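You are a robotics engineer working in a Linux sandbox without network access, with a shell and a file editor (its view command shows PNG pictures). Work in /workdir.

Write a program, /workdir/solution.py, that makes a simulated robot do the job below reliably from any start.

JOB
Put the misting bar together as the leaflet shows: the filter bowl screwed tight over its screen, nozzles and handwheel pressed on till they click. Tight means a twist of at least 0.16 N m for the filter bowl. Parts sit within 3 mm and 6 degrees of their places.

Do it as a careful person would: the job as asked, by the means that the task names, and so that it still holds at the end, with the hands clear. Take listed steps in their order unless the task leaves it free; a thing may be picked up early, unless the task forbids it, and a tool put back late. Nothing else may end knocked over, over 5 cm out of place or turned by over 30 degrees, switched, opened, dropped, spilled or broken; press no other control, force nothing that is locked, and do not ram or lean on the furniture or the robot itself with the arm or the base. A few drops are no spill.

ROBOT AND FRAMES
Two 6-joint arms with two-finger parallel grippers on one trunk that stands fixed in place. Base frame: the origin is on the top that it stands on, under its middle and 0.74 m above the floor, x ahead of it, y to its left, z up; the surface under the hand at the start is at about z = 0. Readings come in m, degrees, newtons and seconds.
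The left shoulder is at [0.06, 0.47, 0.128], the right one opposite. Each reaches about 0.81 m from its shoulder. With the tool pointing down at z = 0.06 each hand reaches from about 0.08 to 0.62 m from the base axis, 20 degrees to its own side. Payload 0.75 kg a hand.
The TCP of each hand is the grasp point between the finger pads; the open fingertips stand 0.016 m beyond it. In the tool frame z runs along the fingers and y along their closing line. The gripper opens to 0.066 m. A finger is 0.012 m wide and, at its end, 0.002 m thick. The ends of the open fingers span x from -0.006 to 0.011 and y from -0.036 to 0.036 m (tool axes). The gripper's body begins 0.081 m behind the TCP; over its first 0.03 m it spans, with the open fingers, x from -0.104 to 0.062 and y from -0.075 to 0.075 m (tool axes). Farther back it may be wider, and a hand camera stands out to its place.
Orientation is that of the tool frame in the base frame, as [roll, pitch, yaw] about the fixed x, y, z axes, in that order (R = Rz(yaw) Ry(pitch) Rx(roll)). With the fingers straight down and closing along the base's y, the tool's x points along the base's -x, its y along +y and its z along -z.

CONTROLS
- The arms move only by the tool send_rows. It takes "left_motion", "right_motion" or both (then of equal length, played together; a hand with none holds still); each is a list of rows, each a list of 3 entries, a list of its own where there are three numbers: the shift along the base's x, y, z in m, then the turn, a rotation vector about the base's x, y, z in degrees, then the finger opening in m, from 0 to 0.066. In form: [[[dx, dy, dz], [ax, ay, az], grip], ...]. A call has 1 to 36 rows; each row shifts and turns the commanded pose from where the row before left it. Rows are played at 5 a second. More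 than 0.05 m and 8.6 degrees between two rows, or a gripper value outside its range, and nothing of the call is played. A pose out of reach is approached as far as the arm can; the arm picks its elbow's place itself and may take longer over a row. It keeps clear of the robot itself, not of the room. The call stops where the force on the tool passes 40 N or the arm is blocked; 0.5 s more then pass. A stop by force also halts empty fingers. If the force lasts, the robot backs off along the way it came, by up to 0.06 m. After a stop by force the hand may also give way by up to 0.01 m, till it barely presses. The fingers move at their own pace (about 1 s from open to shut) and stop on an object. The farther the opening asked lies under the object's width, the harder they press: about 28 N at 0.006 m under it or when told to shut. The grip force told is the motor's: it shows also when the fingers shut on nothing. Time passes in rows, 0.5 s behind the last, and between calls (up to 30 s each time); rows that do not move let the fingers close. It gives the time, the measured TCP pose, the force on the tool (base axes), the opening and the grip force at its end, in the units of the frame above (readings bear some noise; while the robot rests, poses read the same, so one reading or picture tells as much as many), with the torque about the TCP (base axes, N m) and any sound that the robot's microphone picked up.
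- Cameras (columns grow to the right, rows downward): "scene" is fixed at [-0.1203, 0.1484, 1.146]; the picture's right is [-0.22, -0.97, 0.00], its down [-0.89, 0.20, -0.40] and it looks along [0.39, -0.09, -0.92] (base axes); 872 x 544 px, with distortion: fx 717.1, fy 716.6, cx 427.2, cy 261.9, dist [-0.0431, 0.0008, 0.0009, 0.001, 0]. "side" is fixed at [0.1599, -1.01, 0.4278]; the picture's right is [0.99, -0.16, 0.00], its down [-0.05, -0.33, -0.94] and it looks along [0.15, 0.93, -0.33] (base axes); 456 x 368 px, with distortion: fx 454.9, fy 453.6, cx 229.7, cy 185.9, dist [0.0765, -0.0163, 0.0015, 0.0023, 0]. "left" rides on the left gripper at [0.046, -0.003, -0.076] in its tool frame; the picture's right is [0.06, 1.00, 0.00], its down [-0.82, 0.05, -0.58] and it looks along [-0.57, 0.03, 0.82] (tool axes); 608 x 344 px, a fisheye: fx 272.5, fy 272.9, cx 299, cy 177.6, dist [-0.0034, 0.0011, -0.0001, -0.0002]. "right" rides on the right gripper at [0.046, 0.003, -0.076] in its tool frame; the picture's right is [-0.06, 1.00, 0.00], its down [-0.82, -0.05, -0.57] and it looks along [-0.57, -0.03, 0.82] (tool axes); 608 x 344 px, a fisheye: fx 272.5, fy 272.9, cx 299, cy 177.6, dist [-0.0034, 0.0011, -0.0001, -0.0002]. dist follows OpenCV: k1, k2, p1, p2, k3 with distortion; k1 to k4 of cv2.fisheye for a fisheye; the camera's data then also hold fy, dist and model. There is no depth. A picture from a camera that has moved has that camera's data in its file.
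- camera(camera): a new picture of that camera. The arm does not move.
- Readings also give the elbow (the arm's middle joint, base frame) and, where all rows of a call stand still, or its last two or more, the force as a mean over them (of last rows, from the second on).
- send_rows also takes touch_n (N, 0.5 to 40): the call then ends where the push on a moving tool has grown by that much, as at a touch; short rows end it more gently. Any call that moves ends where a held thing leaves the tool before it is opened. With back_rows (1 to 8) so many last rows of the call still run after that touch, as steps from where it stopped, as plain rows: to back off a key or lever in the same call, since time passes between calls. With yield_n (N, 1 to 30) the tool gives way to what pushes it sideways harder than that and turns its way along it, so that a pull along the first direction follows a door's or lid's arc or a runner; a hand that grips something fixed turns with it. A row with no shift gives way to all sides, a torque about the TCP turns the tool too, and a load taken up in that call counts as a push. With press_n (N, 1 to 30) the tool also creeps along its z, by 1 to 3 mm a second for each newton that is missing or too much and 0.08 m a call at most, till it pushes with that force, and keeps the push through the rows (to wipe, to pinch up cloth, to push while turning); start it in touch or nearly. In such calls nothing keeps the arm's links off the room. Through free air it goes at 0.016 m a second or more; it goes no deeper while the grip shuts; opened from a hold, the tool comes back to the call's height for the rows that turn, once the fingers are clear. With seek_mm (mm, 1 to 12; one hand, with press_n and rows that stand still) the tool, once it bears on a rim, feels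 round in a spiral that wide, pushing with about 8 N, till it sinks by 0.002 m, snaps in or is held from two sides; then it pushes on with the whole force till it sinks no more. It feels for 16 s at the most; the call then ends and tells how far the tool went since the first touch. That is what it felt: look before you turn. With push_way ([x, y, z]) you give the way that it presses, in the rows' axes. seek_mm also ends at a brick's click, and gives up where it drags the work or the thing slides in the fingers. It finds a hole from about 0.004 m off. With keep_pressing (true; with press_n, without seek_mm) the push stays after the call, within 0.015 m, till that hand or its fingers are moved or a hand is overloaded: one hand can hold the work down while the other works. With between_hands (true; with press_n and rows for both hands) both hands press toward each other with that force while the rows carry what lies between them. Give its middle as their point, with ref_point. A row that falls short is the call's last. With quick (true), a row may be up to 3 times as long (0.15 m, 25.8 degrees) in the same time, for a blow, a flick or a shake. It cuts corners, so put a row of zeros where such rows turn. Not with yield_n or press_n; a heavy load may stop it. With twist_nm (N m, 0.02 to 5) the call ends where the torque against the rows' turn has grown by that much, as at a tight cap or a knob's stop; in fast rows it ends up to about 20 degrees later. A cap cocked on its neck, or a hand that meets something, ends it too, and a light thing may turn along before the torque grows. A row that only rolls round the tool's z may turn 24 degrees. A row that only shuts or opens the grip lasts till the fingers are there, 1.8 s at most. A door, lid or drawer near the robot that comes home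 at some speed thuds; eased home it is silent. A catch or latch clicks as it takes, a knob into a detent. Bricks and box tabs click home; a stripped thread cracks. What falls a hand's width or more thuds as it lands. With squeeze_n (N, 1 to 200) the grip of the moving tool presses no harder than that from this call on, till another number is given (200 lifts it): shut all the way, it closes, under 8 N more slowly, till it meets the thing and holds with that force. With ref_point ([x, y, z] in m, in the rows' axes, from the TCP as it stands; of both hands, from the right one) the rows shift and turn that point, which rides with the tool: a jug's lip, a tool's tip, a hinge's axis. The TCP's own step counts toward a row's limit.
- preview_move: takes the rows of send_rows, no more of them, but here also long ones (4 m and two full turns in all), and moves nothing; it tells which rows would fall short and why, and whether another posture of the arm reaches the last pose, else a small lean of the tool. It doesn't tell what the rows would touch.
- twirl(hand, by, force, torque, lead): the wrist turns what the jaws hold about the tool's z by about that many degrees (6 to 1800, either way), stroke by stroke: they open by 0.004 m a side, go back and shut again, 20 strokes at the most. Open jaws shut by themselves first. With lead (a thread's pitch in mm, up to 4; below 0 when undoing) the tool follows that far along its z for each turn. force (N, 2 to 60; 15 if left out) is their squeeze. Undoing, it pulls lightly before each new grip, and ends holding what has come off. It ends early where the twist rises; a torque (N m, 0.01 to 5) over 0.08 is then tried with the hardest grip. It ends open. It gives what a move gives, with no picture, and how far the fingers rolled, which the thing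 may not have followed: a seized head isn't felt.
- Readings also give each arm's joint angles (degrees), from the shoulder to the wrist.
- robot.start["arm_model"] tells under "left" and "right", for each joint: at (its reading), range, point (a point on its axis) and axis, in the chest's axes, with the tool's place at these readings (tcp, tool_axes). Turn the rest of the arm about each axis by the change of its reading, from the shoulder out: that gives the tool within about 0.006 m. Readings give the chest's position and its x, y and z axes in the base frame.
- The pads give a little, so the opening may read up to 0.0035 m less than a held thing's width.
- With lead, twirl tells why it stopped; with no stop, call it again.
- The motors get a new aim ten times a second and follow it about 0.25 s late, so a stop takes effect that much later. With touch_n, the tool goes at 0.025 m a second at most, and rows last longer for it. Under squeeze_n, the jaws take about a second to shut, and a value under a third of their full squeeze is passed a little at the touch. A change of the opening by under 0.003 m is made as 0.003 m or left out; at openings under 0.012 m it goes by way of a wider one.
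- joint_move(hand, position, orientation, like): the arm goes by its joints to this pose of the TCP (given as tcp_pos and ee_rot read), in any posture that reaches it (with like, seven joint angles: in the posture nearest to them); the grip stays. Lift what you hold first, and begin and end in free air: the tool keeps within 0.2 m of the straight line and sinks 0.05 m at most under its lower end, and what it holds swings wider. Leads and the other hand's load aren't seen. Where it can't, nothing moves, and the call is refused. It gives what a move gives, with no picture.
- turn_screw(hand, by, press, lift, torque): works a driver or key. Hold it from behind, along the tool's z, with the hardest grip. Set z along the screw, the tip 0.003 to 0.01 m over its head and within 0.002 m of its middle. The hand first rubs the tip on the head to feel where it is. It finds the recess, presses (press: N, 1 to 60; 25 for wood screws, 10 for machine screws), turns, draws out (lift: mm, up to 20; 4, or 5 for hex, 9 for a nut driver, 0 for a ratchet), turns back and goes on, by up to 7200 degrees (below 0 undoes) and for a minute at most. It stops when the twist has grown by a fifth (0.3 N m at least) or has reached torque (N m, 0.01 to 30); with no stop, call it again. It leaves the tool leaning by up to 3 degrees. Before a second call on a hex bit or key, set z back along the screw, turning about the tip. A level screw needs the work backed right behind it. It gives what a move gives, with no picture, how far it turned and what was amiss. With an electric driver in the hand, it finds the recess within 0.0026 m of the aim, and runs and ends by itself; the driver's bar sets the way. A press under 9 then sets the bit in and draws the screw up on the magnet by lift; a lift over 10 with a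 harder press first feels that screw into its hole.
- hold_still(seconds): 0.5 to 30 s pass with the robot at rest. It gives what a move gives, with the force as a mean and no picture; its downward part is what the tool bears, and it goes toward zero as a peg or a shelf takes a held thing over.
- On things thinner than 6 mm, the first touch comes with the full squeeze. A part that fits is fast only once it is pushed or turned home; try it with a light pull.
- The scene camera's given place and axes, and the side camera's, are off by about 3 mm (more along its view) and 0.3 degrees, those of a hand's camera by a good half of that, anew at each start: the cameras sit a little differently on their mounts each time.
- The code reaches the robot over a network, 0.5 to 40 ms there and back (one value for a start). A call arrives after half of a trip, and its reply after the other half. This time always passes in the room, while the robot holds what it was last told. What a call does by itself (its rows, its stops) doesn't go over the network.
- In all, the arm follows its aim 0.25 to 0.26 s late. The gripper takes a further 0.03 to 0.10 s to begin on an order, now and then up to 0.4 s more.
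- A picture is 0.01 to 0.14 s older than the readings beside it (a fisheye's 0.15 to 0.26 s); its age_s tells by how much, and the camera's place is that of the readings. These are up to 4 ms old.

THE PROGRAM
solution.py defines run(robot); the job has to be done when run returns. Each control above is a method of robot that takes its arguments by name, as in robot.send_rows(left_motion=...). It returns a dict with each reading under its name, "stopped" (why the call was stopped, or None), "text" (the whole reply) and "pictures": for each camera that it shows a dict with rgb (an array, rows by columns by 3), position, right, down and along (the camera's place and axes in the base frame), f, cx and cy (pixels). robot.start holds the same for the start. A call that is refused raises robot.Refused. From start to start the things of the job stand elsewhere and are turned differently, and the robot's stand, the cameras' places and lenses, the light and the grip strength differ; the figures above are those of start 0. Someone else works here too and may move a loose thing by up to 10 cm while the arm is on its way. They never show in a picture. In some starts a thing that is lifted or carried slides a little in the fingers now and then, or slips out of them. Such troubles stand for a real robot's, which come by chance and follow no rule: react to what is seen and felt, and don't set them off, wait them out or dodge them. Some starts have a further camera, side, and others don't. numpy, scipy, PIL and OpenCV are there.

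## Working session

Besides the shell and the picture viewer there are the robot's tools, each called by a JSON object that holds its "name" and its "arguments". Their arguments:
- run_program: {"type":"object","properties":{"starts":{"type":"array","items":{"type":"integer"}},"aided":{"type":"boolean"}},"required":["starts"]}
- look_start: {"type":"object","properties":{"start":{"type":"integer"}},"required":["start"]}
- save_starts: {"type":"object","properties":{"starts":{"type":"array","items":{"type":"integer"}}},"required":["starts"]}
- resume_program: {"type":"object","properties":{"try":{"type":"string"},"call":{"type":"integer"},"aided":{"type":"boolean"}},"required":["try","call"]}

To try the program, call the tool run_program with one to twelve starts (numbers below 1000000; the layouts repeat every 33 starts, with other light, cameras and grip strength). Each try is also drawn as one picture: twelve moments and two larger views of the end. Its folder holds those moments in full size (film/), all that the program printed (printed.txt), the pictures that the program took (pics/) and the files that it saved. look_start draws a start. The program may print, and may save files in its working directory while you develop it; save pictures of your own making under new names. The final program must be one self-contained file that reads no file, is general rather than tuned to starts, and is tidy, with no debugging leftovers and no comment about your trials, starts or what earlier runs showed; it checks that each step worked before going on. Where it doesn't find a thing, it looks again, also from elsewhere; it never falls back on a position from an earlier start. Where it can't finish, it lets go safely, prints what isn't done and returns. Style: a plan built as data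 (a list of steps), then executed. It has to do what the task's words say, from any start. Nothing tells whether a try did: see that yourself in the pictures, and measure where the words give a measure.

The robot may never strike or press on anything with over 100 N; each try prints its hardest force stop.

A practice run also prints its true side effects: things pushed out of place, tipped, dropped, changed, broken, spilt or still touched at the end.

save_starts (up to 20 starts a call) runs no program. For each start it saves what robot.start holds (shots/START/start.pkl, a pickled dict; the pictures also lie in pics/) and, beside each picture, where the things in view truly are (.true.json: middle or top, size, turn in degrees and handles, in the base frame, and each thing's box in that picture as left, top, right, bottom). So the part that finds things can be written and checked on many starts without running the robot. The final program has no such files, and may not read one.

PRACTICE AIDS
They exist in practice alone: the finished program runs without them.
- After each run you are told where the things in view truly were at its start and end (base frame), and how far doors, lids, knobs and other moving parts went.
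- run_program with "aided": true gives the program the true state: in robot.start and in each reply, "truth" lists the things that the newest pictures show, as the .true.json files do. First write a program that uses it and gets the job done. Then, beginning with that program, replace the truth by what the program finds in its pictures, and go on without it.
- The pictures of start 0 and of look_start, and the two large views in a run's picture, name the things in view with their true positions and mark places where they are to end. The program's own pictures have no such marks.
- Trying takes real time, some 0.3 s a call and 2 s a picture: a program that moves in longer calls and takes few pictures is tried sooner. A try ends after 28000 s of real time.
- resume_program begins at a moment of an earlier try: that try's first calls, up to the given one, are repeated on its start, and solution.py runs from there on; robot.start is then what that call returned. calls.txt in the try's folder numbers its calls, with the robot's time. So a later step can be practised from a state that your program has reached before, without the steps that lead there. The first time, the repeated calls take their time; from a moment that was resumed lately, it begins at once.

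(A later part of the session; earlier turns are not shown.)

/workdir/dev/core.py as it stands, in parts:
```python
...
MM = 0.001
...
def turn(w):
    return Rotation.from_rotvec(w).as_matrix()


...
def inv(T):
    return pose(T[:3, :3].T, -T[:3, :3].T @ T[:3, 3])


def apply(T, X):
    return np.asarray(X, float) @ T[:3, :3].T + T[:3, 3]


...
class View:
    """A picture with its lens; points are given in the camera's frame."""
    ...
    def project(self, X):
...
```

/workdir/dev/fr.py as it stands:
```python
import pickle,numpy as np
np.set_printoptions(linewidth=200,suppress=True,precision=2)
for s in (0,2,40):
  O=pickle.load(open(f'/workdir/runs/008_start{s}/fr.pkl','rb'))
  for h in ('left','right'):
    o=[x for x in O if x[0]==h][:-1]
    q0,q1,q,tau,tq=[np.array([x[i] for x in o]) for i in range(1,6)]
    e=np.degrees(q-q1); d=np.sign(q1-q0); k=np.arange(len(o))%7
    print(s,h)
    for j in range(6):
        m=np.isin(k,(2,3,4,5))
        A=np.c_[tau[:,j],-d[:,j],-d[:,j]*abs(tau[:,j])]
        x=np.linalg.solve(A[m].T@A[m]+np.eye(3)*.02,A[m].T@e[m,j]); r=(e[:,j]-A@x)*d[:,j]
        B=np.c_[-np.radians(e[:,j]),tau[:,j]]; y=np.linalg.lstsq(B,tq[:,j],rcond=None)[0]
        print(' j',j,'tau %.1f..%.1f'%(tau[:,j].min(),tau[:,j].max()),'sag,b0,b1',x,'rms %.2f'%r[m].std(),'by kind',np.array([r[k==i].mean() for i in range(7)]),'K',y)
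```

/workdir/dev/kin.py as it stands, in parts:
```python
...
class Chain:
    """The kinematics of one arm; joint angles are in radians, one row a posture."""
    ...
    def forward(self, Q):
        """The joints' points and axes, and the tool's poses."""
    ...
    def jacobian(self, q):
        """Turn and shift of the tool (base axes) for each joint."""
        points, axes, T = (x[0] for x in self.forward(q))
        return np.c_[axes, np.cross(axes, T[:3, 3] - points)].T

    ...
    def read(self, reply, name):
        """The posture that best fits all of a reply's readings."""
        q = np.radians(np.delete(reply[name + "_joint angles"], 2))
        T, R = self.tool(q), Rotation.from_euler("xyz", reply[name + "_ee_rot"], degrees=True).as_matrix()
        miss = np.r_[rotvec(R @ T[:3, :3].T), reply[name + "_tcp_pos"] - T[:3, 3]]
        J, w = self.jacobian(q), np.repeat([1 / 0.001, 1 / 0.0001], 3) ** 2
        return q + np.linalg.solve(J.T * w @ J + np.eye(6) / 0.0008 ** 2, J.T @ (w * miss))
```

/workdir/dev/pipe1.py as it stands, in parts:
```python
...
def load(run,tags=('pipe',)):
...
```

```bash
cd /workdir/dev; python3 fr.py
```

```text
0 left
 j 0 tau 0.0..0.0 sag,b0,b1 [0.   0.26 0.  ] rms 0.13 by kind [ 0.02  0.02  0.04 -0.01  0.01 -0.04  0.12] K [-4.71  0.  ]
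 j 1 tau 3.3..7.0 sag,b0,b1 [0.21 0.1  0.1 ] rms 0.11 by kind [-0.05  0.07 -0.   -0.03  0.    0.03 -0.06] K [-15.9   -0.02]
 j 2 tau 2.9..3.4 sag,b0,b1 [ 0.17 -0.79  0.39] rms 0.22 by kind [-0.04  0.1  -0.02 -0.03  0.05  0.01 -0.08] K [-60.29  -0.17]
 j 3 tau -0.2..0.4 sag,b0,b1 [ 0.28  0.29 -0.84] rms 0.12 by kind [-0.13  0.05 -0.03 -0.03  0.02  0.04  0.03] K [-7.73  0.03]
 j 4 tau 0.1..0.4 sag,b0,b1 [ 0.66  0.2  -0.93] rms 0.17 by kind [ 0.02 -0.05 -0.07 -0.02 -0.01  0.1  -0.1 ] K [ 3.13 -0.08]
 j 5 tau -0.0..0.0 sag,b0,b1 [-0.85  0.37 -1.38] rms 0.16 by kind [-0.07  0.12  0.01 -0.03 -0.04  0.06 -0.03] K [-2.48  0.13]
0 right
 j 0 tau 0.0..0.0 sag,b0,b1 [0.   0.27 0.  ] rms 0.10 by kind [-0.    0.03  0.02  0.    0.04 -0.06  0.09] K [-3.64  0.  ]
 j 1 tau 3.0..6.7 sag,b0,b1 [0.2  0.1  0.09] rms 0.10 by kind [-0.15 -0.11  0.06 -0.02  0.02 -0.05 -0.16] K [-19.78  -0.05]
 j 2 tau 3.0..3.3 sag,b0,b1 [ 0.16 -0.05  0.19] rms 0.22 by kind [-0.08  0.15 -0.16  0.01  0.01  0.15  0.21] K [-45.82  -0.11]
 j 3 tau -0.4..0.4 sag,b0,b1 [ 0.94  0.21 -0.1 ] rms 0.13 by kind [ 0.08  0.09  0.09 -0.04 -0.01 -0.03  0.05] K [-4.34 -0.05]
 j 4 tau -0.0..0.3 sag,b0,b1 [ 0.46  0.14 -0.61] rms 0.18 by kind [-0.09 -0.15 -0.08 -0.06  0.07  0.07  0.03] K [-13.98  -0.07]
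 j 5 tau -0.0..0.0 sag,b0,b1 [1.39 0.27 0.16] rms 0.15 by kind [-0.05  0.03  0.05 -0.    0.03 -0.07 -0.03] K [-2.9  -0.08]
2 left
 j 0 tau 0.0..0.0 sag,b0,b1 [0.   0.28 0.  ] rms 0.13 by kind [ 0.05  0.16 -0.01  0.01 -0.04  0.04  0.12] K [-28.32   0.  ]
 j 1 tau 3.3..7.0 sag,b0,b1 [ 0.18 -0.05  0.13] rms 0.12 by kind [-0.02  0.07  0.01  0.01 -0.03  0.01  0.1 ] K [-19.17  -0.03]
 j 2 tau 2.9..3.4 sag,b0,b1 [ 0.22 -2.77  0.93] rms 0.23 by kind [-0.22 -0.19 -0.05  0.05 -0.07  0.09 -0.23] K [-46.08  -0.15]
 j 3 tau -0.2..0.4 sag,b0,b1 [0.63 0.   0.74] rms 0.16 by kind [-0.04  0.15 -0.04  0.04 -0.03  0.03  0.15] K [-6.44  0.01]
 j 4 tau 0.1..0.4 sag,b0,b1 [ 0.39 -0.07  0.42] rms 0.20 by kind [-0.11 -0.05  0.05 -0.04 -0.06  0.06 -0.02] K [-12.18  -0.16]
 j 5 tau -0.0..0.0 sag,b0,b1 [0.21 0.27 0.32] rms 0.15 by kind [-0.15 -0.2  -0.08 -0.02  0.06  0.04 -0.04] K [-3.12 -0.09]
2 right
 j 0 tau 0.0..0.0 sag,b0,b1 [0.   0.22 0.  ] rms 0.11 by kind [-0.03  0.03  0.06 -0.02 -0.   -0.04  0.12] K [10.12  0.  ]
 j 1 tau 3.0..6.7 sag,b0,b1 [0.19 0.04 0.12] rms 0.12 by kind [-0.04 -0.04  0.01 -0.03 -0.03  0.05  0.05] K [-15.39  -0.04]
 j 2 tau 3.0..3.3 sag,b0,b1 [ 0.15  1.3  -0.3 ] rms 0.24 by kind [-0.21 -0.1  -0.18  0.02  0.07  0.09 -0.04] K [-63.45  -0.21]
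 j 3 tau -0.4..0.4 sag,b0,b1 [ 0.76  0.16 -0.31] rms 0.12 by kind [-0.03 -0.08 -0.03  0.06 -0.07  0.04 -0.07] K [1.02 0.03]
 j 4 tau -0.0..0.3 sag,b0,b1 [0.77 0.1  0.08] rms 0.16 by kind [ 0.08  0.07 -0.02  0.01 -0.06  0.07  0.02] K [-9.43 -0.27]
 j 5 tau -0.0..0.0 sag,b0,b1 [ 0.17  0.25 -0.55] rms 0.15 by kind [-0.24 -0.07 -0.05  0.05 -0.02  0.02 -0.15] K [-1.92 -0.03]
40 left
 j 0 tau 0.0..0.0 sag,b0,b1 [0.   0.29 0.  ] rms 0.10 by kind [ 0.11  0.01  0.08  0.   -0.01 -0.07  0.14] K [-10.78   0.  ]
 j 1 tau 3.3..7.0 sag,b0,b1 [0.2  0.24 0.07] rms 0.13 by kind [-0.03 -0.05 -0.02  0.01  0.04 -0.04 -0.09] K [-15.39  -0.03]
 j 2 tau 2.9..3.4 sag,b0,b1 [ 0.17 -1.22  0.49] rms 0.24 by kind [-0.04  0.16 -0.11  0.06  0.04  0.01  0.06] K [-50.84  -0.16]
 j 3 tau -0.2..0.4 sag,b0,b1 [ 0.37  0.31 -0.77] rms 0.12 by kind [-0.14 -0.03 -0.05  0.07  0.01 -0.03  0.09] K [-10.37  -0.14]
 j 4 tau 0.1..0.4 sag,b0,b1 [ 0.52  0.01 -0.03] rms 0.17 by kind [-0.08 -0.05  0.02 -0.05 -0.01  0.04 -0.14] K [-20.71  -0.57]
 j 5 tau -0.0..0.0 sag,b0,b1 [0.18 0.31 0.57] rms 0.18 by kind [ 0.05  0.04 -0.03  0.05 -0.1   0.08 -0.01] K [-3.15 -0.13]
40 right
 j 0 tau 0.0..0.0 sag,b0,b1 [0.   0.23 0.  ] rms 0.09 by kind [-0.08  0.02  0.01  0.02 -0.   -0.02  0.05] K [-4.32  0.  ]
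 j 1 tau 3.0..6.7 sag,b0,b1 [ 0.19 -0.01  0.13] rms 0.11 by kind [ 0.01  0.01  0.   -0.01 -0.03  0.04 -0.06] K [-15.96  -0.04]
 j 2 tau 3.0..3.3 sag,b0,b1 [ 0.16  1.67 -0.44] rms 0.19 by kind [-0.13 -0.13 -0.02  0.03  0.05 -0.07 -0.16] K [-59.58  -0.16]
 j 3 tau -0.4..0.4 sag,b0,b1 [0.63 0.16 0.06] rms 0.12 by kind [-0.08  0.06 -0.04  0.04  0.   -0.   -0.04] K [-1.45 -0.04]
 j 4 tau -0.0..0.3 sag,b0,b1 [ 0.86  0.05 -0.21] rms 0.18 by kind [-0.13 -0.12  0.03 -0.04  0.    0.01 -0.12] K [-8.08 -0.07]
 j 5 tau -0.0..0.0 sag,b0,b1 [-0.08  0.32 -0.17] rms 0.13 by kind [-0.28  0.   -0.01  0.06  0.02 -0.07 -0.17] K [-3.04 -0.1 ]
```

```bash
cd /workdir/dev; cat > q.py <<'E'
import pickle,numpy as np
np.set_printoptions(linewidth=200,suppress=True,precision=2,floatmode='fixed',sign=' ')
O=pickle.load(open('../runs/008_start0/fr.pkl','rb'))
prev=None
for i,(h,q0,q1,q,tau,tq) in enumerate(O[50:50+28]):
    print(i%7,'dcmd',np.degrees(q1-q0),'dq',np.degrees(q-prev) if prev is not None else '', 'e',np.degrees(q-q1),'tq',tq); prev=q
E
python3 q.py
```

```text
0 dcmd [ 38.83  49.13 -49.25   5.10 -12.61 -23.38] dq  e [-0.11  0.56  1.11  0.03 -0.03  0.12] tq [ 0.11  0.04  0.69 -0.02  0.62 -0.03]
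1 dcmd [-3.00  3.00  3.00 -3.00  3.00 -3.00] dq [-2.79  3.00  1.74 -2.93  3.22 -3.06] e [ 0.10  0.56 -0.15  0.10  0.18  0.05] tq [-0.25 -0.54 -0.67 -0.03 -0.32  0.02]
2 dcmd [ 3.00 -3.00 -3.00  3.00 -3.00  3.00] dq [ 2.68 -1.63 -1.50  2.59 -3.22  2.67] e [-0.21  1.93  1.35 -0.31 -0.04 -0.27] tq [-0.51  0.79  0.32 -0.22 -0.09 -0.02]
3 dcmd [ 0.30 -0.30 -0.30  0.30 -0.30  0.30] dq [ 0.23 -0.27 -0.47  0.30 -0.24  0.19] e [-0.29  1.96  1.18 -0.31  0.02 -0.38] tq [-0.24  0.60  0.33 -0.13  0.02 -0.03]
4 dcmd [ 0.30 -0.30 -0.30  0.30 -0.30  0.30] dq [ 0.36 -0.41 -0.33  0.21 -0.33  0.30] e [-0.23  1.85  1.15 -0.40 -0.01 -0.38] tq [-0.43  0.07  0.17 -0.17  0.13 -0.04]
5 dcmd [ 0.30 -0.30 -0.30  0.30 -0.30  0.30] dq [ 0.22 -0.14 -0.87  0.44 -0.20  0.26] e [-0.31  2.02  0.58 -0.26  0.09 -0.42] tq [-0.34  0.07 -0.48 -0.15 -0.49 -0.06]
6 dcmd [-2.40  2.40  2.40 -2.40  2.40 -2.40] dq [-2.10  0.87  1.98 -2.03  2.28 -1.63] e [-0.01  0.48  0.15  0.10 -0.03  0.35] tq [ 0.28 -0.79 -0.63  0.17 -0.18  0.01]
0 dcmd [ 8.77  3.02 -9.38 -8.86 16.19 79.90] dq [ 8.51  2.91 -8.22 -8.83 15.98 79.22] e [-0.27  0.38  1.31  0.13 -0.24 -0.34] tq [-0.09  0.42  0.65 -0.02  0.43 -0.03]
1 dcmd [-3.00  3.00  3.00 -3.00 -3.00  3.00] dq [-2.48  2.95  2.05 -3.08 -2.91  2.98] e [ 0.25  0.33  0.37  0.05 -0.15 -0.35] tq [ 0.16 -0.26 -0.29  0.06 -0.12 -0.03]
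2 dcmd [ 3.00 -3.00 -3.00  3.00  3.00 -3.00] dq [ 2.48 -1.64 -1.78  3.00  2.71 -2.53] e [-0.27  1.69  1.59  0.05 -0.44  0.12] tq [ 0.16  0.79  0.34  0.08 -0.15  0.03]
3 dcmd [ 0.30 -0.30 -0.30  0.30  0.30 -0.30] dq [ 0.24 -0.04 -0.79  0.20  0.61 -0.20] e [-0.33  1.95  1.10 -0.05 -0.12  0.22] tq [-0.04  1.18  0.66  0.00 -0.03  0.02]
4 dcmd [ 0.30 -0.30 -0.30  0.30  0.30 -0.30] dq [ 0.37 -0.27 -0.46  0.18  0.51 -0.29] e [-0.26  1.97  0.94 -0.17  0.08  0.23] tq [-0.13  0.34 -0.04 -0.07 -0.24  0.02]
5 dcmd [ 0.30 -0.30 -0.30  0.30  0.30 -0.30] dq [ 0.26 -0.25 -0.42  0.22  0.32 -0.23] e [-0.30  2.02  0.82 -0.25  0.10  0.30] tq [ 0.26  0.11 -0.44  0.12 -0.53  0.03]
6 dcmd [-2.40  2.40  2.40 -2.40 -2.40  2.40] dq [-2.04  0.49  2.24 -1.91 -2.82  1.75] e [ 0.06  0.11  0.65  0.24 -0.32 -0.35] tq [ 0.23 -0.49 -0.45  0.07 -0.14 -0.01]
0 dcmd [ -32.89  -47.22   64.89   32.90  -33.23 -115.88] dq [ -32.70  -46.05   63.89   32.21  -32.28 -115.04] e [ 0.24  1.27 -0.34 -0.45  0.63  0.49] tq [-0.03 -0.40 -0.86  0.13 -0.32 -0.01]
1 dcmd [ 3.00  3.00 -3.00 -3.00 -3.00  3.00] dq [ 2.40  2.09 -1.79 -2.48 -3.00  2.14] e [-0.35  0.36  0.87  0.07  0.62 -0.37] tq [-0.20  0.42  0.77 -0.24  0.28 -0.00]
2 dcmd [-3.00 -3.00  3.00  3.00  3.00 -3.00] dq [-2.31 -2.37  2.07  2.52  2.40 -2.41] e [ 0.34  0.99 -0.06 -0.41  0.02  0.22] tq [-0.27  0.22 -0.45 -0.01 -0.45  0.03]
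3 dcmd [-0.30 -0.30  0.30  0.30  0.30 -0.30] dq [-0.16 -0.47  0.56  0.05  0.01 -0.20] e [ 0.48  0.82  0.19 -0.66 -0.28  0.32] tq [ 0.06  0.09 -0.60  0.10 -0.41 -0.04]
4 dcmd [-0.30 -0.30  0.30  0.30  0.30 -0.30] dq [-0.47 -0.01 -0.03  0.52  0.79 -0.30] e [ 0.31  1.12 -0.13 -0.44  0.21  0.32] tq [-0.21 -0.08 -0.66  0.04 -0.43  0.01]
5 dcmd [-0.30 -0.30  0.30  0.30  0.30 -0.30] dq [-0.02 -0.35  0.33  0.02  0.06 -0.07] e [ 0.59  1.07 -0.10 -0.72 -0.02  0.54] tq [ 0.12  0.15 -0.40  0.15 -0.34  0.00]
6 dcmd [ 2.40  2.40 -2.40 -2.40 -2.40  2.40] dq [ 1.51  1.50 -1.15 -1.61 -2.15  1.67] e [-0.30  0.16  1.15  0.08  0.23 -0.18] tq [ 0.41  0.21  0.78 -0.01  0.47 -0.01]
0 dcmd [ 23.55  33.56 -45.73 -22.37  15.06  98.12] dq [ 23.46  33.95 -46.10 -22.11  15.01  97.60] e [-0.39  0.56  0.78  0.34  0.19 -0.70] tq [ 0.01  0.24  1.12 -0.01  0.83 -0.01]
1 dcmd [ 3.00 -3.00 -3.00  3.00  3.00  3.00] dq [ 3.29 -1.62 -2.97  2.59  2.90  3.61] e [-0.11  1.94  0.82 -0.07  0.09 -0.09] tq [ 0.23  0.88  0.80  0.07  0.25 -0.05]
2 dcmd [-3.00  3.00  3.00 -3.00 -3.00 -3.00] dq [-2.70  1.69  1.87 -2.79 -2.53 -2.41] e [ 0.20  0.63 -0.32  0.14  0.56  0.50] tq [-0.07 -0.24 -0.11 -0.00  0.04  0.01]
3 dcmd [-0.30  0.30  0.30 -0.30 -0.30 -0.30] dq [-0.32  0.19  0.59 -0.13 -0.71 -0.48] e [ 0.17  0.52 -0.03  0.31  0.16  0.32] tq [ 0.46 -0.50 -0.27  0.25  0.03  0.04]
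4 dcmd [-0.30  0.30  0.30 -0.30 -0.30 -0.30] dq [-0.28  0.48  0.11 -0.29 -0.08 -0.21] e [ 0.20  0.70 -0.22  0.31  0.37  0.41] tq [-0.24 -0.30 -0.16 -0.07 -0.02  0.04]
5 dcmd [-0.30  0.30  0.30 -0.30 -0.30 -0.30] dq [-0.19  0.03  0.83 -0.48 -0.80 -0.29] e [ 0.31  0.43  0.31  0.14 -0.12  0.42] tq [ 0.08 -0.53 -0.24  0.05  0.02  0.03]
6 dcmd [ 2.40 -2.40 -2.40  2.40  2.40  2.40] dq [ 1.86 -0.80 -2.05  2.27  2.86  1.68] e [-0.23  2.03  0.67  0.01  0.34 -0.30] tq [ 0.07  0.46  0.33  0.01  0.03  0.00]
```

```bash
cd /workdir/dev; cat > q.py <<'E'
import pickle,numpy as np
from kin import *
np.set_printoptions(linewidth=200,suppress=True,precision=2,floatmode='fixed',sign=' ')
S=pickle.load(open('../shots/0/start.pkl','rb'))
for s in (0,2,40):
  O=pickle.load(open(f'../runs/008_start{s}/fr.pkl','rb'))
  for h in ('left','right'):
    c=Chain(S,h); o=[x for x in O if x[0]==h][:-1]
    q0,q1,q,tau,tq=[np.array([x[i] for x in o]) for i in range(1,6)]
    e=q-q1; d=np.sign(q1-q0)
    res=e-np.radians(tau*[0,.195,.17,.6,.6,0]-d*(np.array([.26,.05,.52,.17,.1,.28])+abs(tau)*[0,.11,0,0,0,0]))
    C=np.array([c.jacobian(a)@r for a,r in zip(q,res)])*np.r_[[57.3]*3,[1000]*3]
    print(s,h,C.mean(0),C.std(0),np.degrees(res).std(0))
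    if s==0 and h=='right': print(np.c_[np.arange(len(C))%7,C][:28])
E
python3 q.py
```

```text
0 left [ 0.04 -0.03 -0.04 -0.53 -0.18 -0.11] [ 0.19  0.18  0.17  0.64  0.53  1.40] [ 0.10  0.15  0.22  0.17  0.19  0.20]
0 right [-0.03  0.01  0.01  0.25  0.02  0.07] [ 0.15  0.16  0.14  0.64  0.69  0.65] [ 0.11  0.14  0.24  0.15  0.21  0.16]
[[ 0.00  0.30  0.05  0.29 -1.30  2.02 -0.46]
 [ 1.00 -0.07 -0.01  0.08  1.27 -0.92  0.46]
 [ 2.00  0.04 -0.14  0.01 -0.05  0.09 -0.58]
 [ 3.00  0.11 -0.21  0.05  0.77  0.07  0.04]
 [ 4.00  0.20 -0.38  0.10  0.64  0.31  1.24]
 [ 5.00  0.54 -0.46  0.07  1.81  1.47  3.11]
 [ 6.00 -0.05  0.01 -0.34  1.99 -1.66 -0.48]
 [ 0.00 -0.07 -0.13  0.04  0.37 -0.63 -0.28]
 [ 1.00 -0.09 -0.23  0.09  0.59 -0.90 -0.10]
 [ 2.00  0.16  0.05  0.18 -0.53 -0.52  0.13]
 [ 3.00  0.05 -0.01 -0.01  0.48 -0.38  0.36]
 [ 4.00 -0.07 -0.08  0.02  0.19 -0.47  0.93]
 [ 5.00 -0.05 -0.18 -0.10  0.87 -0.45  1.12]
 [ 6.00  0.11 -0.12 -0.08  1.28 -1.74  0.19]
 [ 0.00 -0.18  0.32 -0.01  0.48  0.12  0.13]
 [ 1.00 -0.06  0.25  0.12 -0.04 -0.20  0.25]
 [ 2.00 -0.01 -0.13  0.15  0.10  0.38  0.42]
 [ 3.00 -0.17 -0.36  0.14 -0.38  0.04 -0.32]
 [ 4.00 -0.13  0.13  0.13 -0.05  0.19 -0.11]
 [ 5.00 -0.29 -0.09  0.17 -0.22  0.82 -0.33]
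 [ 6.00  0.06  0.10 -0.15 -0.29 -0.18 -0.03]
 [ 0.00  0.05  0.02  0.29  0.95 -0.03  0.68]
 [ 1.00  0.09  0.05 -0.02 -0.88  1.48  0.32]
 [ 2.00 -0.17  0.07 -0.26  0.77 -0.34  0.26]
 [ 3.00  0.09  0.04 -0.13  0.68  0.07 -0.17]
 [ 4.00 -0.06  0.18 -0.19  0.55  0.26 -0.81]
 [ 5.00  0.02 -0.10 -0.09 -0.04  0.09 -1.21]
 [ 6.00 -0.00  0.17  0.06 -0.30  0.82  0.54]]
2 left [ 0.02 -0.03 -0.04 -0.74  0.01 -0.08] [ 0.22  0.19  0.15  0.84  0.67  1.48] [ 0.11  0.14  0.35  0.18  0.20  0.21]
2 right [ 0.01  0.01  0.03  0.02 -0.22  0.11] [ 0.23  0.16  0.15  0.77  1.04  1.23] [ 0.12  0.14  0.30  0.16  0.20  0.17]
40 left [ 0.01 -0.05 -0.06 -0.40 -0.20  0.06] [ 0.24  0.16  0.15  0.81  0.74  1.66] [ 0.10  0.15  0.35  0.14  0.22  0.19]
40 right [-0.02  0.01 -0.01  0.21 -0.32  0.26] [ 0.18  0.16  0.15  0.59  0.83  1.17] [ 0.10  0.14  0.27  0.14  0.18  0.20]
```

```bash
cd /workdir/dev
python3 - <<'E'
import pickle,cv2,numpy as np
L=pickle.load(open('../runs/003_start0/log.pkl','rb'))
P=[(i,c,p['rgb']) for i,d in enumerate(L) for c,p in d['pictures'].items() if i and c in('left','right')]
print([(i,c) for i,c,_ in P])
ims=[cv2.putText(cv2.resize(r[:,:,::-1],None,fx=.62,fy=.62,interpolation=cv2.INTER_AREA),str(i),(2,20),0,.7,(0,255,255),2) for i,c,r in P]
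while len(ims)%4: ims.append(ims[0]*0)
cv2.imwrite('a.png',np.vstack([np.hstack(ims[k:k+4]) for k in range(0,len(ims),4)]))
print(pickle.load(open('Gpipe2.pkl','rb')))
E
```

```text
[(4, 'left'), (6, 'left'), (8, 'left'), (10, 'left'), (12, 'left'), (14, 'left'), (16, 'left'), (18, 'left'), (20, 'left'), (22, 'left'), (24, 'left'), (26, 'right'), (28, 'right'), (30, 'right'), (32, 'right'), (34, 'right'), (36, 'right'), (38, 'right')]
{'stem': np.float64(-124.19044740528409), 'head': np.float64(-62.22364496713493), 's0': -0.5, 'sp': 48, 'zs': np.float64(70.43283820246954), 'rs': np.float64(11.023756982887948), 'rc': np.float64(7.405883563052869), 'zc': 0.9874511417403826, 'rh': np.float64(5.932323381640147), 'zp': np.float64(29.80427953829845), 'pz': np.float64(8.434030106342476), 'p0': np.float64(-167.69850032316054), 'p1': np.float64(182.5420867643636), 'pw': np.float64(44.308294500208035), 'hr': np.float64(22.71054729664908), 'hz': np.float64(55.49204037050994), 'hr2': 20.5, 'hz2': np.float64(54.44867567527139), 'nr': np.float64(17.24295592020269), 'nz': np.float64(67.33996630281969), 'ni': np.float64(13.187543823955563), 'nf': np.float64(53.322361653980664), 'vr': np.float64(15.789428924137619), 'vz': np.float64(49.77724308735824), 'vr2': np.float64(8.847948730004443), 'vz2': np.float64(54.230284218516836), 'vz3': np.float64(65.96712090913367), 'sr': np.float64(3.733326771054826), 'sz': np.float64(73.70631382365826), 'sr2': np.float64(2.13671105982849), 'pr': np.float64(12.59904850421651), 'tr': np.float64(15.407343981165901), 'tl': np.float64(15.958853705449648), 'b0': np.float64(-181.73132816640765), 'br': np.float64(6.788745550367425), 'b1': np.float64(-151.65125900724377), 'br2': np.float64(10.59005598562133), 'b2': np.float64(-142.3573176778648), 'c0': np.float64(165.24272035763167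), 'c1': np.float64(179.34416738752375), 'cr': np.float64(15.957211298817507), 'k0': np.float64(24.324604209264308), 'k1': np.float64(120.41791669053733), 'kw': np.float64(5.134801419466829), 'ky0': np.float64(10.708075290140709), 'ky1': np.float64(16.508702472467746), 'kz': np.float64(35.11467733035708), 'top': 80, 'vb': np.float64(9.889713565669199), 'hb': np.float64(9.79596807625519)}
```

View /workdir/dev/a.png

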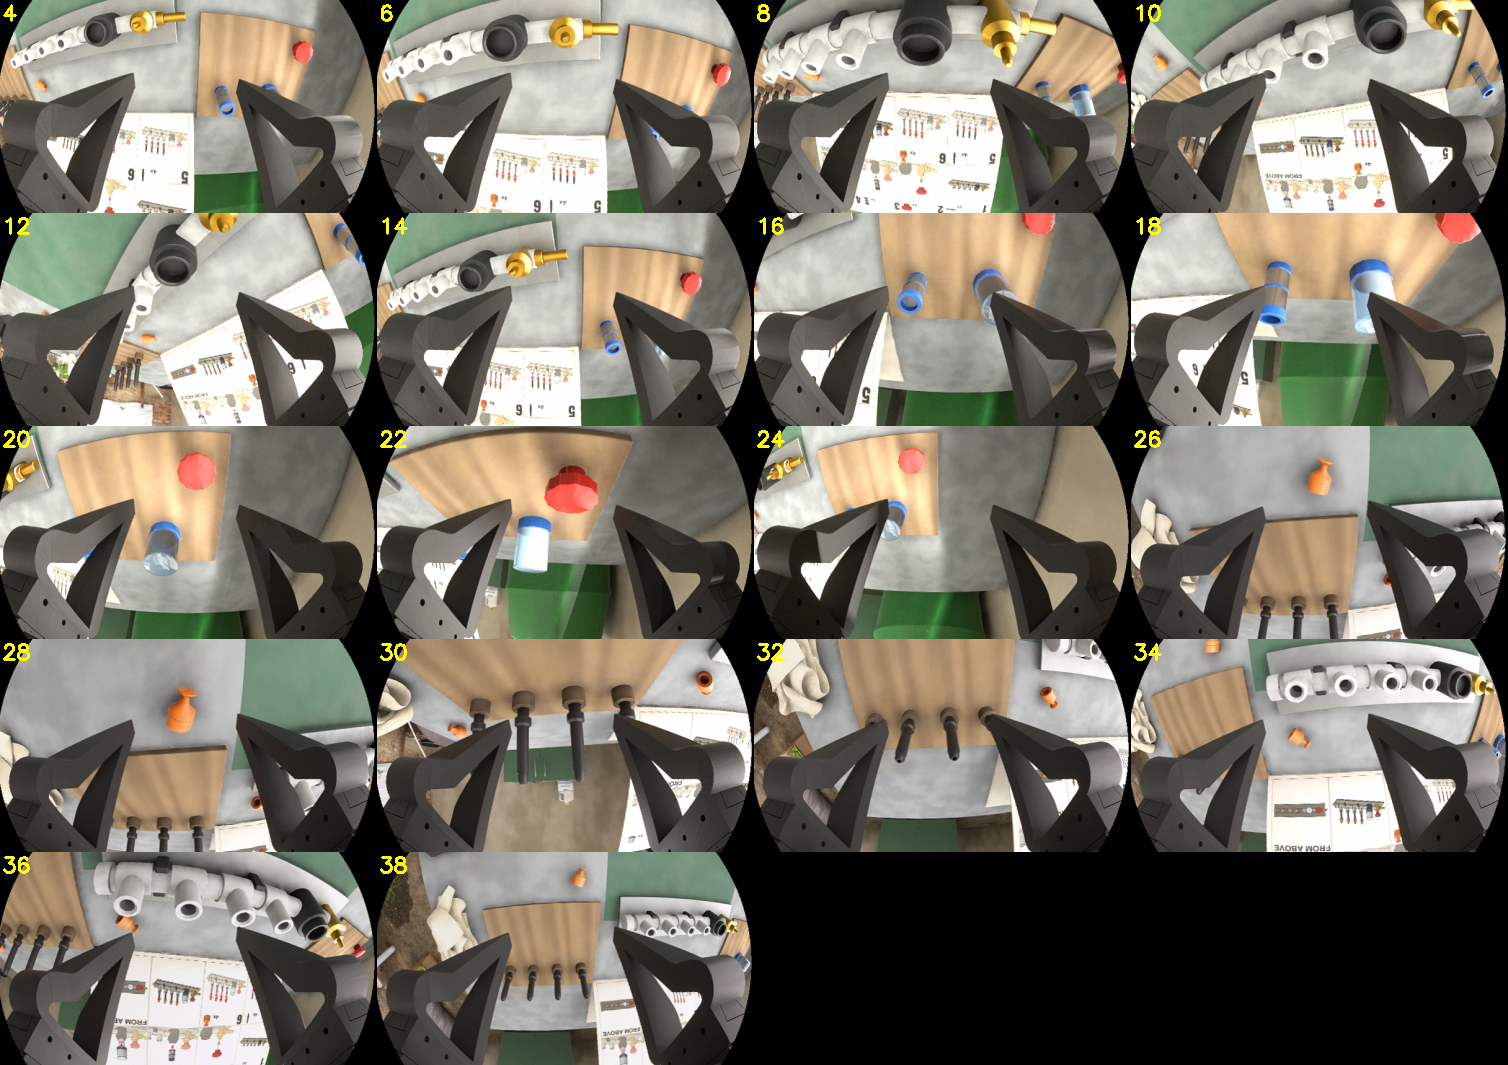

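```bash
cd /workdir/dev; python3 - <<'E'
import pickle,cv2,numpy as np
L=pickle.load(open('../runs/003_start0/log.pkl','rb'))
def crop(i,u,v,w=130,h=170,g=1):
    r=list(L[i]['pictures'].values())[0]['rgb'][:,:,::-1]; r=np.pad(r,((100,100),(100,100),(0,0)))
    return cv2.resize((255*(r[v+100-h//2:v+100+h//2,u+100-w//2:u+100+w//2]/255.)**g).astype('uint8'),None,fx=3,fy=3,interpolation=cv2.INTER_CUBIC)
a=[crop(18,232,128),crop(18,392,135),crop(22,315,100),crop(22,250,190)]
b=[crop(28,292,113),crop(30,322,150,g=.6),crop(16,255,130),crop(20,262,198)]
cv2.imwrite('a.png',np.vstack([np.hstack(a),np.hstack(b)]))
E
```

```text
(no output)
```

View /workdir/dev/a.png

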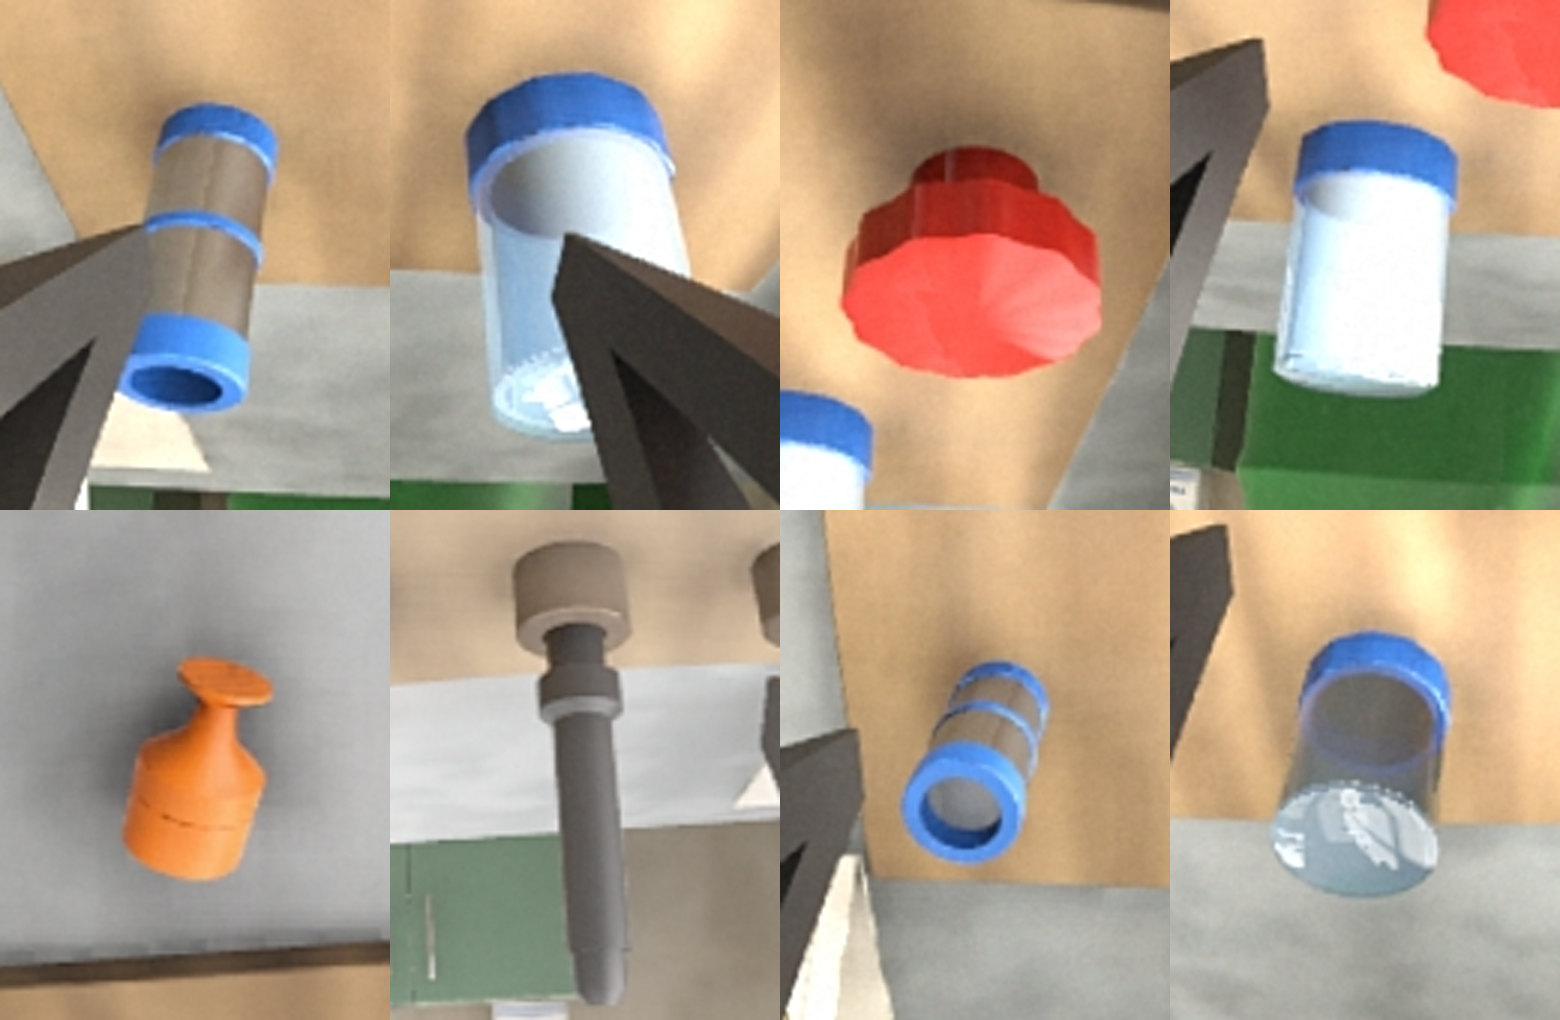

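```bash
cd /workdir/dev; cat > q.py <<'E'
from tools import *
from kin import *
def spheres(c,q,opening=.066):
    pts,_,T=(x[0] for x in c.forward(q))
    S=[]
    B=[(0,y,-98,24) for y in (-54,-27,0,27,54)]+[(x,y,-112,26) for x in (-55,-84) for y in (-6,6)]+[(44,0,-92,22),(-25,0,-125,28),(20,0,-125,28)]+[(0,y,-130,30) for y in (-20,20)]+[(0,0,z,38) for z in (-160,-200)]
    B+=[(x,s*(opening*500+13.5),z,12) for x in (-18,0,17) for z in (-45,-62,-76) for s in (-1,1)]
    B=np.array(B)*MM
    S+=[(*p,r) for p,r in zip(apply(T,B[:,:3]),B[:,3])]
    a=pts[2]-pts[1]; ax=c.forward(q)[1][0][1]; corner=pts[1]+turn(-ax*c.crook)@a*np.cos(c.crook)
    for p0,p1,n,r in ((pts[1],corner,6,.04),(pts[2],pts[4],7,.038)):
        S+=[(*(p0+(p1-p0)*t),r) for t in np.linspace(0,1,n)]
    return np.array(S)
ims=[]
for i,cam,h in ((0,'side','right'),(5,'side','left'),(5,'scene','left'),(10,'scene','right'),(3,'scene','left'),(8,'scene','left')):
    s=pickle.load(open(f'../shots/{i}/start.pkl','rb')); v=View(s['pictures'][cam]); c=Chain(s,h); S=spheres(c,c.read(s,h))
    X=apply(inv(v.given),S[:,:3]); uv=v.project(X); k=2 if cam=='side' else 1.6
    im=cv2.resize((255*(v.rgb[:,:,::-1]/255.)**.6).astype('uint8'),None,fx=k,fy=k,interpolation=cv2.INTER_CUBIC)
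    for p,x,r in zip(uv,X,S[:,3]): cv2.circle(im,tuple((p*k).round().astype(int).tolist()),int(k*v.f[0]*r/x[2]),(0,0,255),1)
    m=(np.median(uv,0)*k).astype(int); im=np.pad(im,((400,400),(400,400),(0,0)))
    ims.append(im[m[1]+400-250:m[1]+400+250,m[0]+400-260:m[0]+400+260])
cv2.imwrite('a.png',np.vstack([np.hstack(ims[:3]),np.hstack(ims[3:])]))
E
python3 q.py
```

```text
(no output)
```

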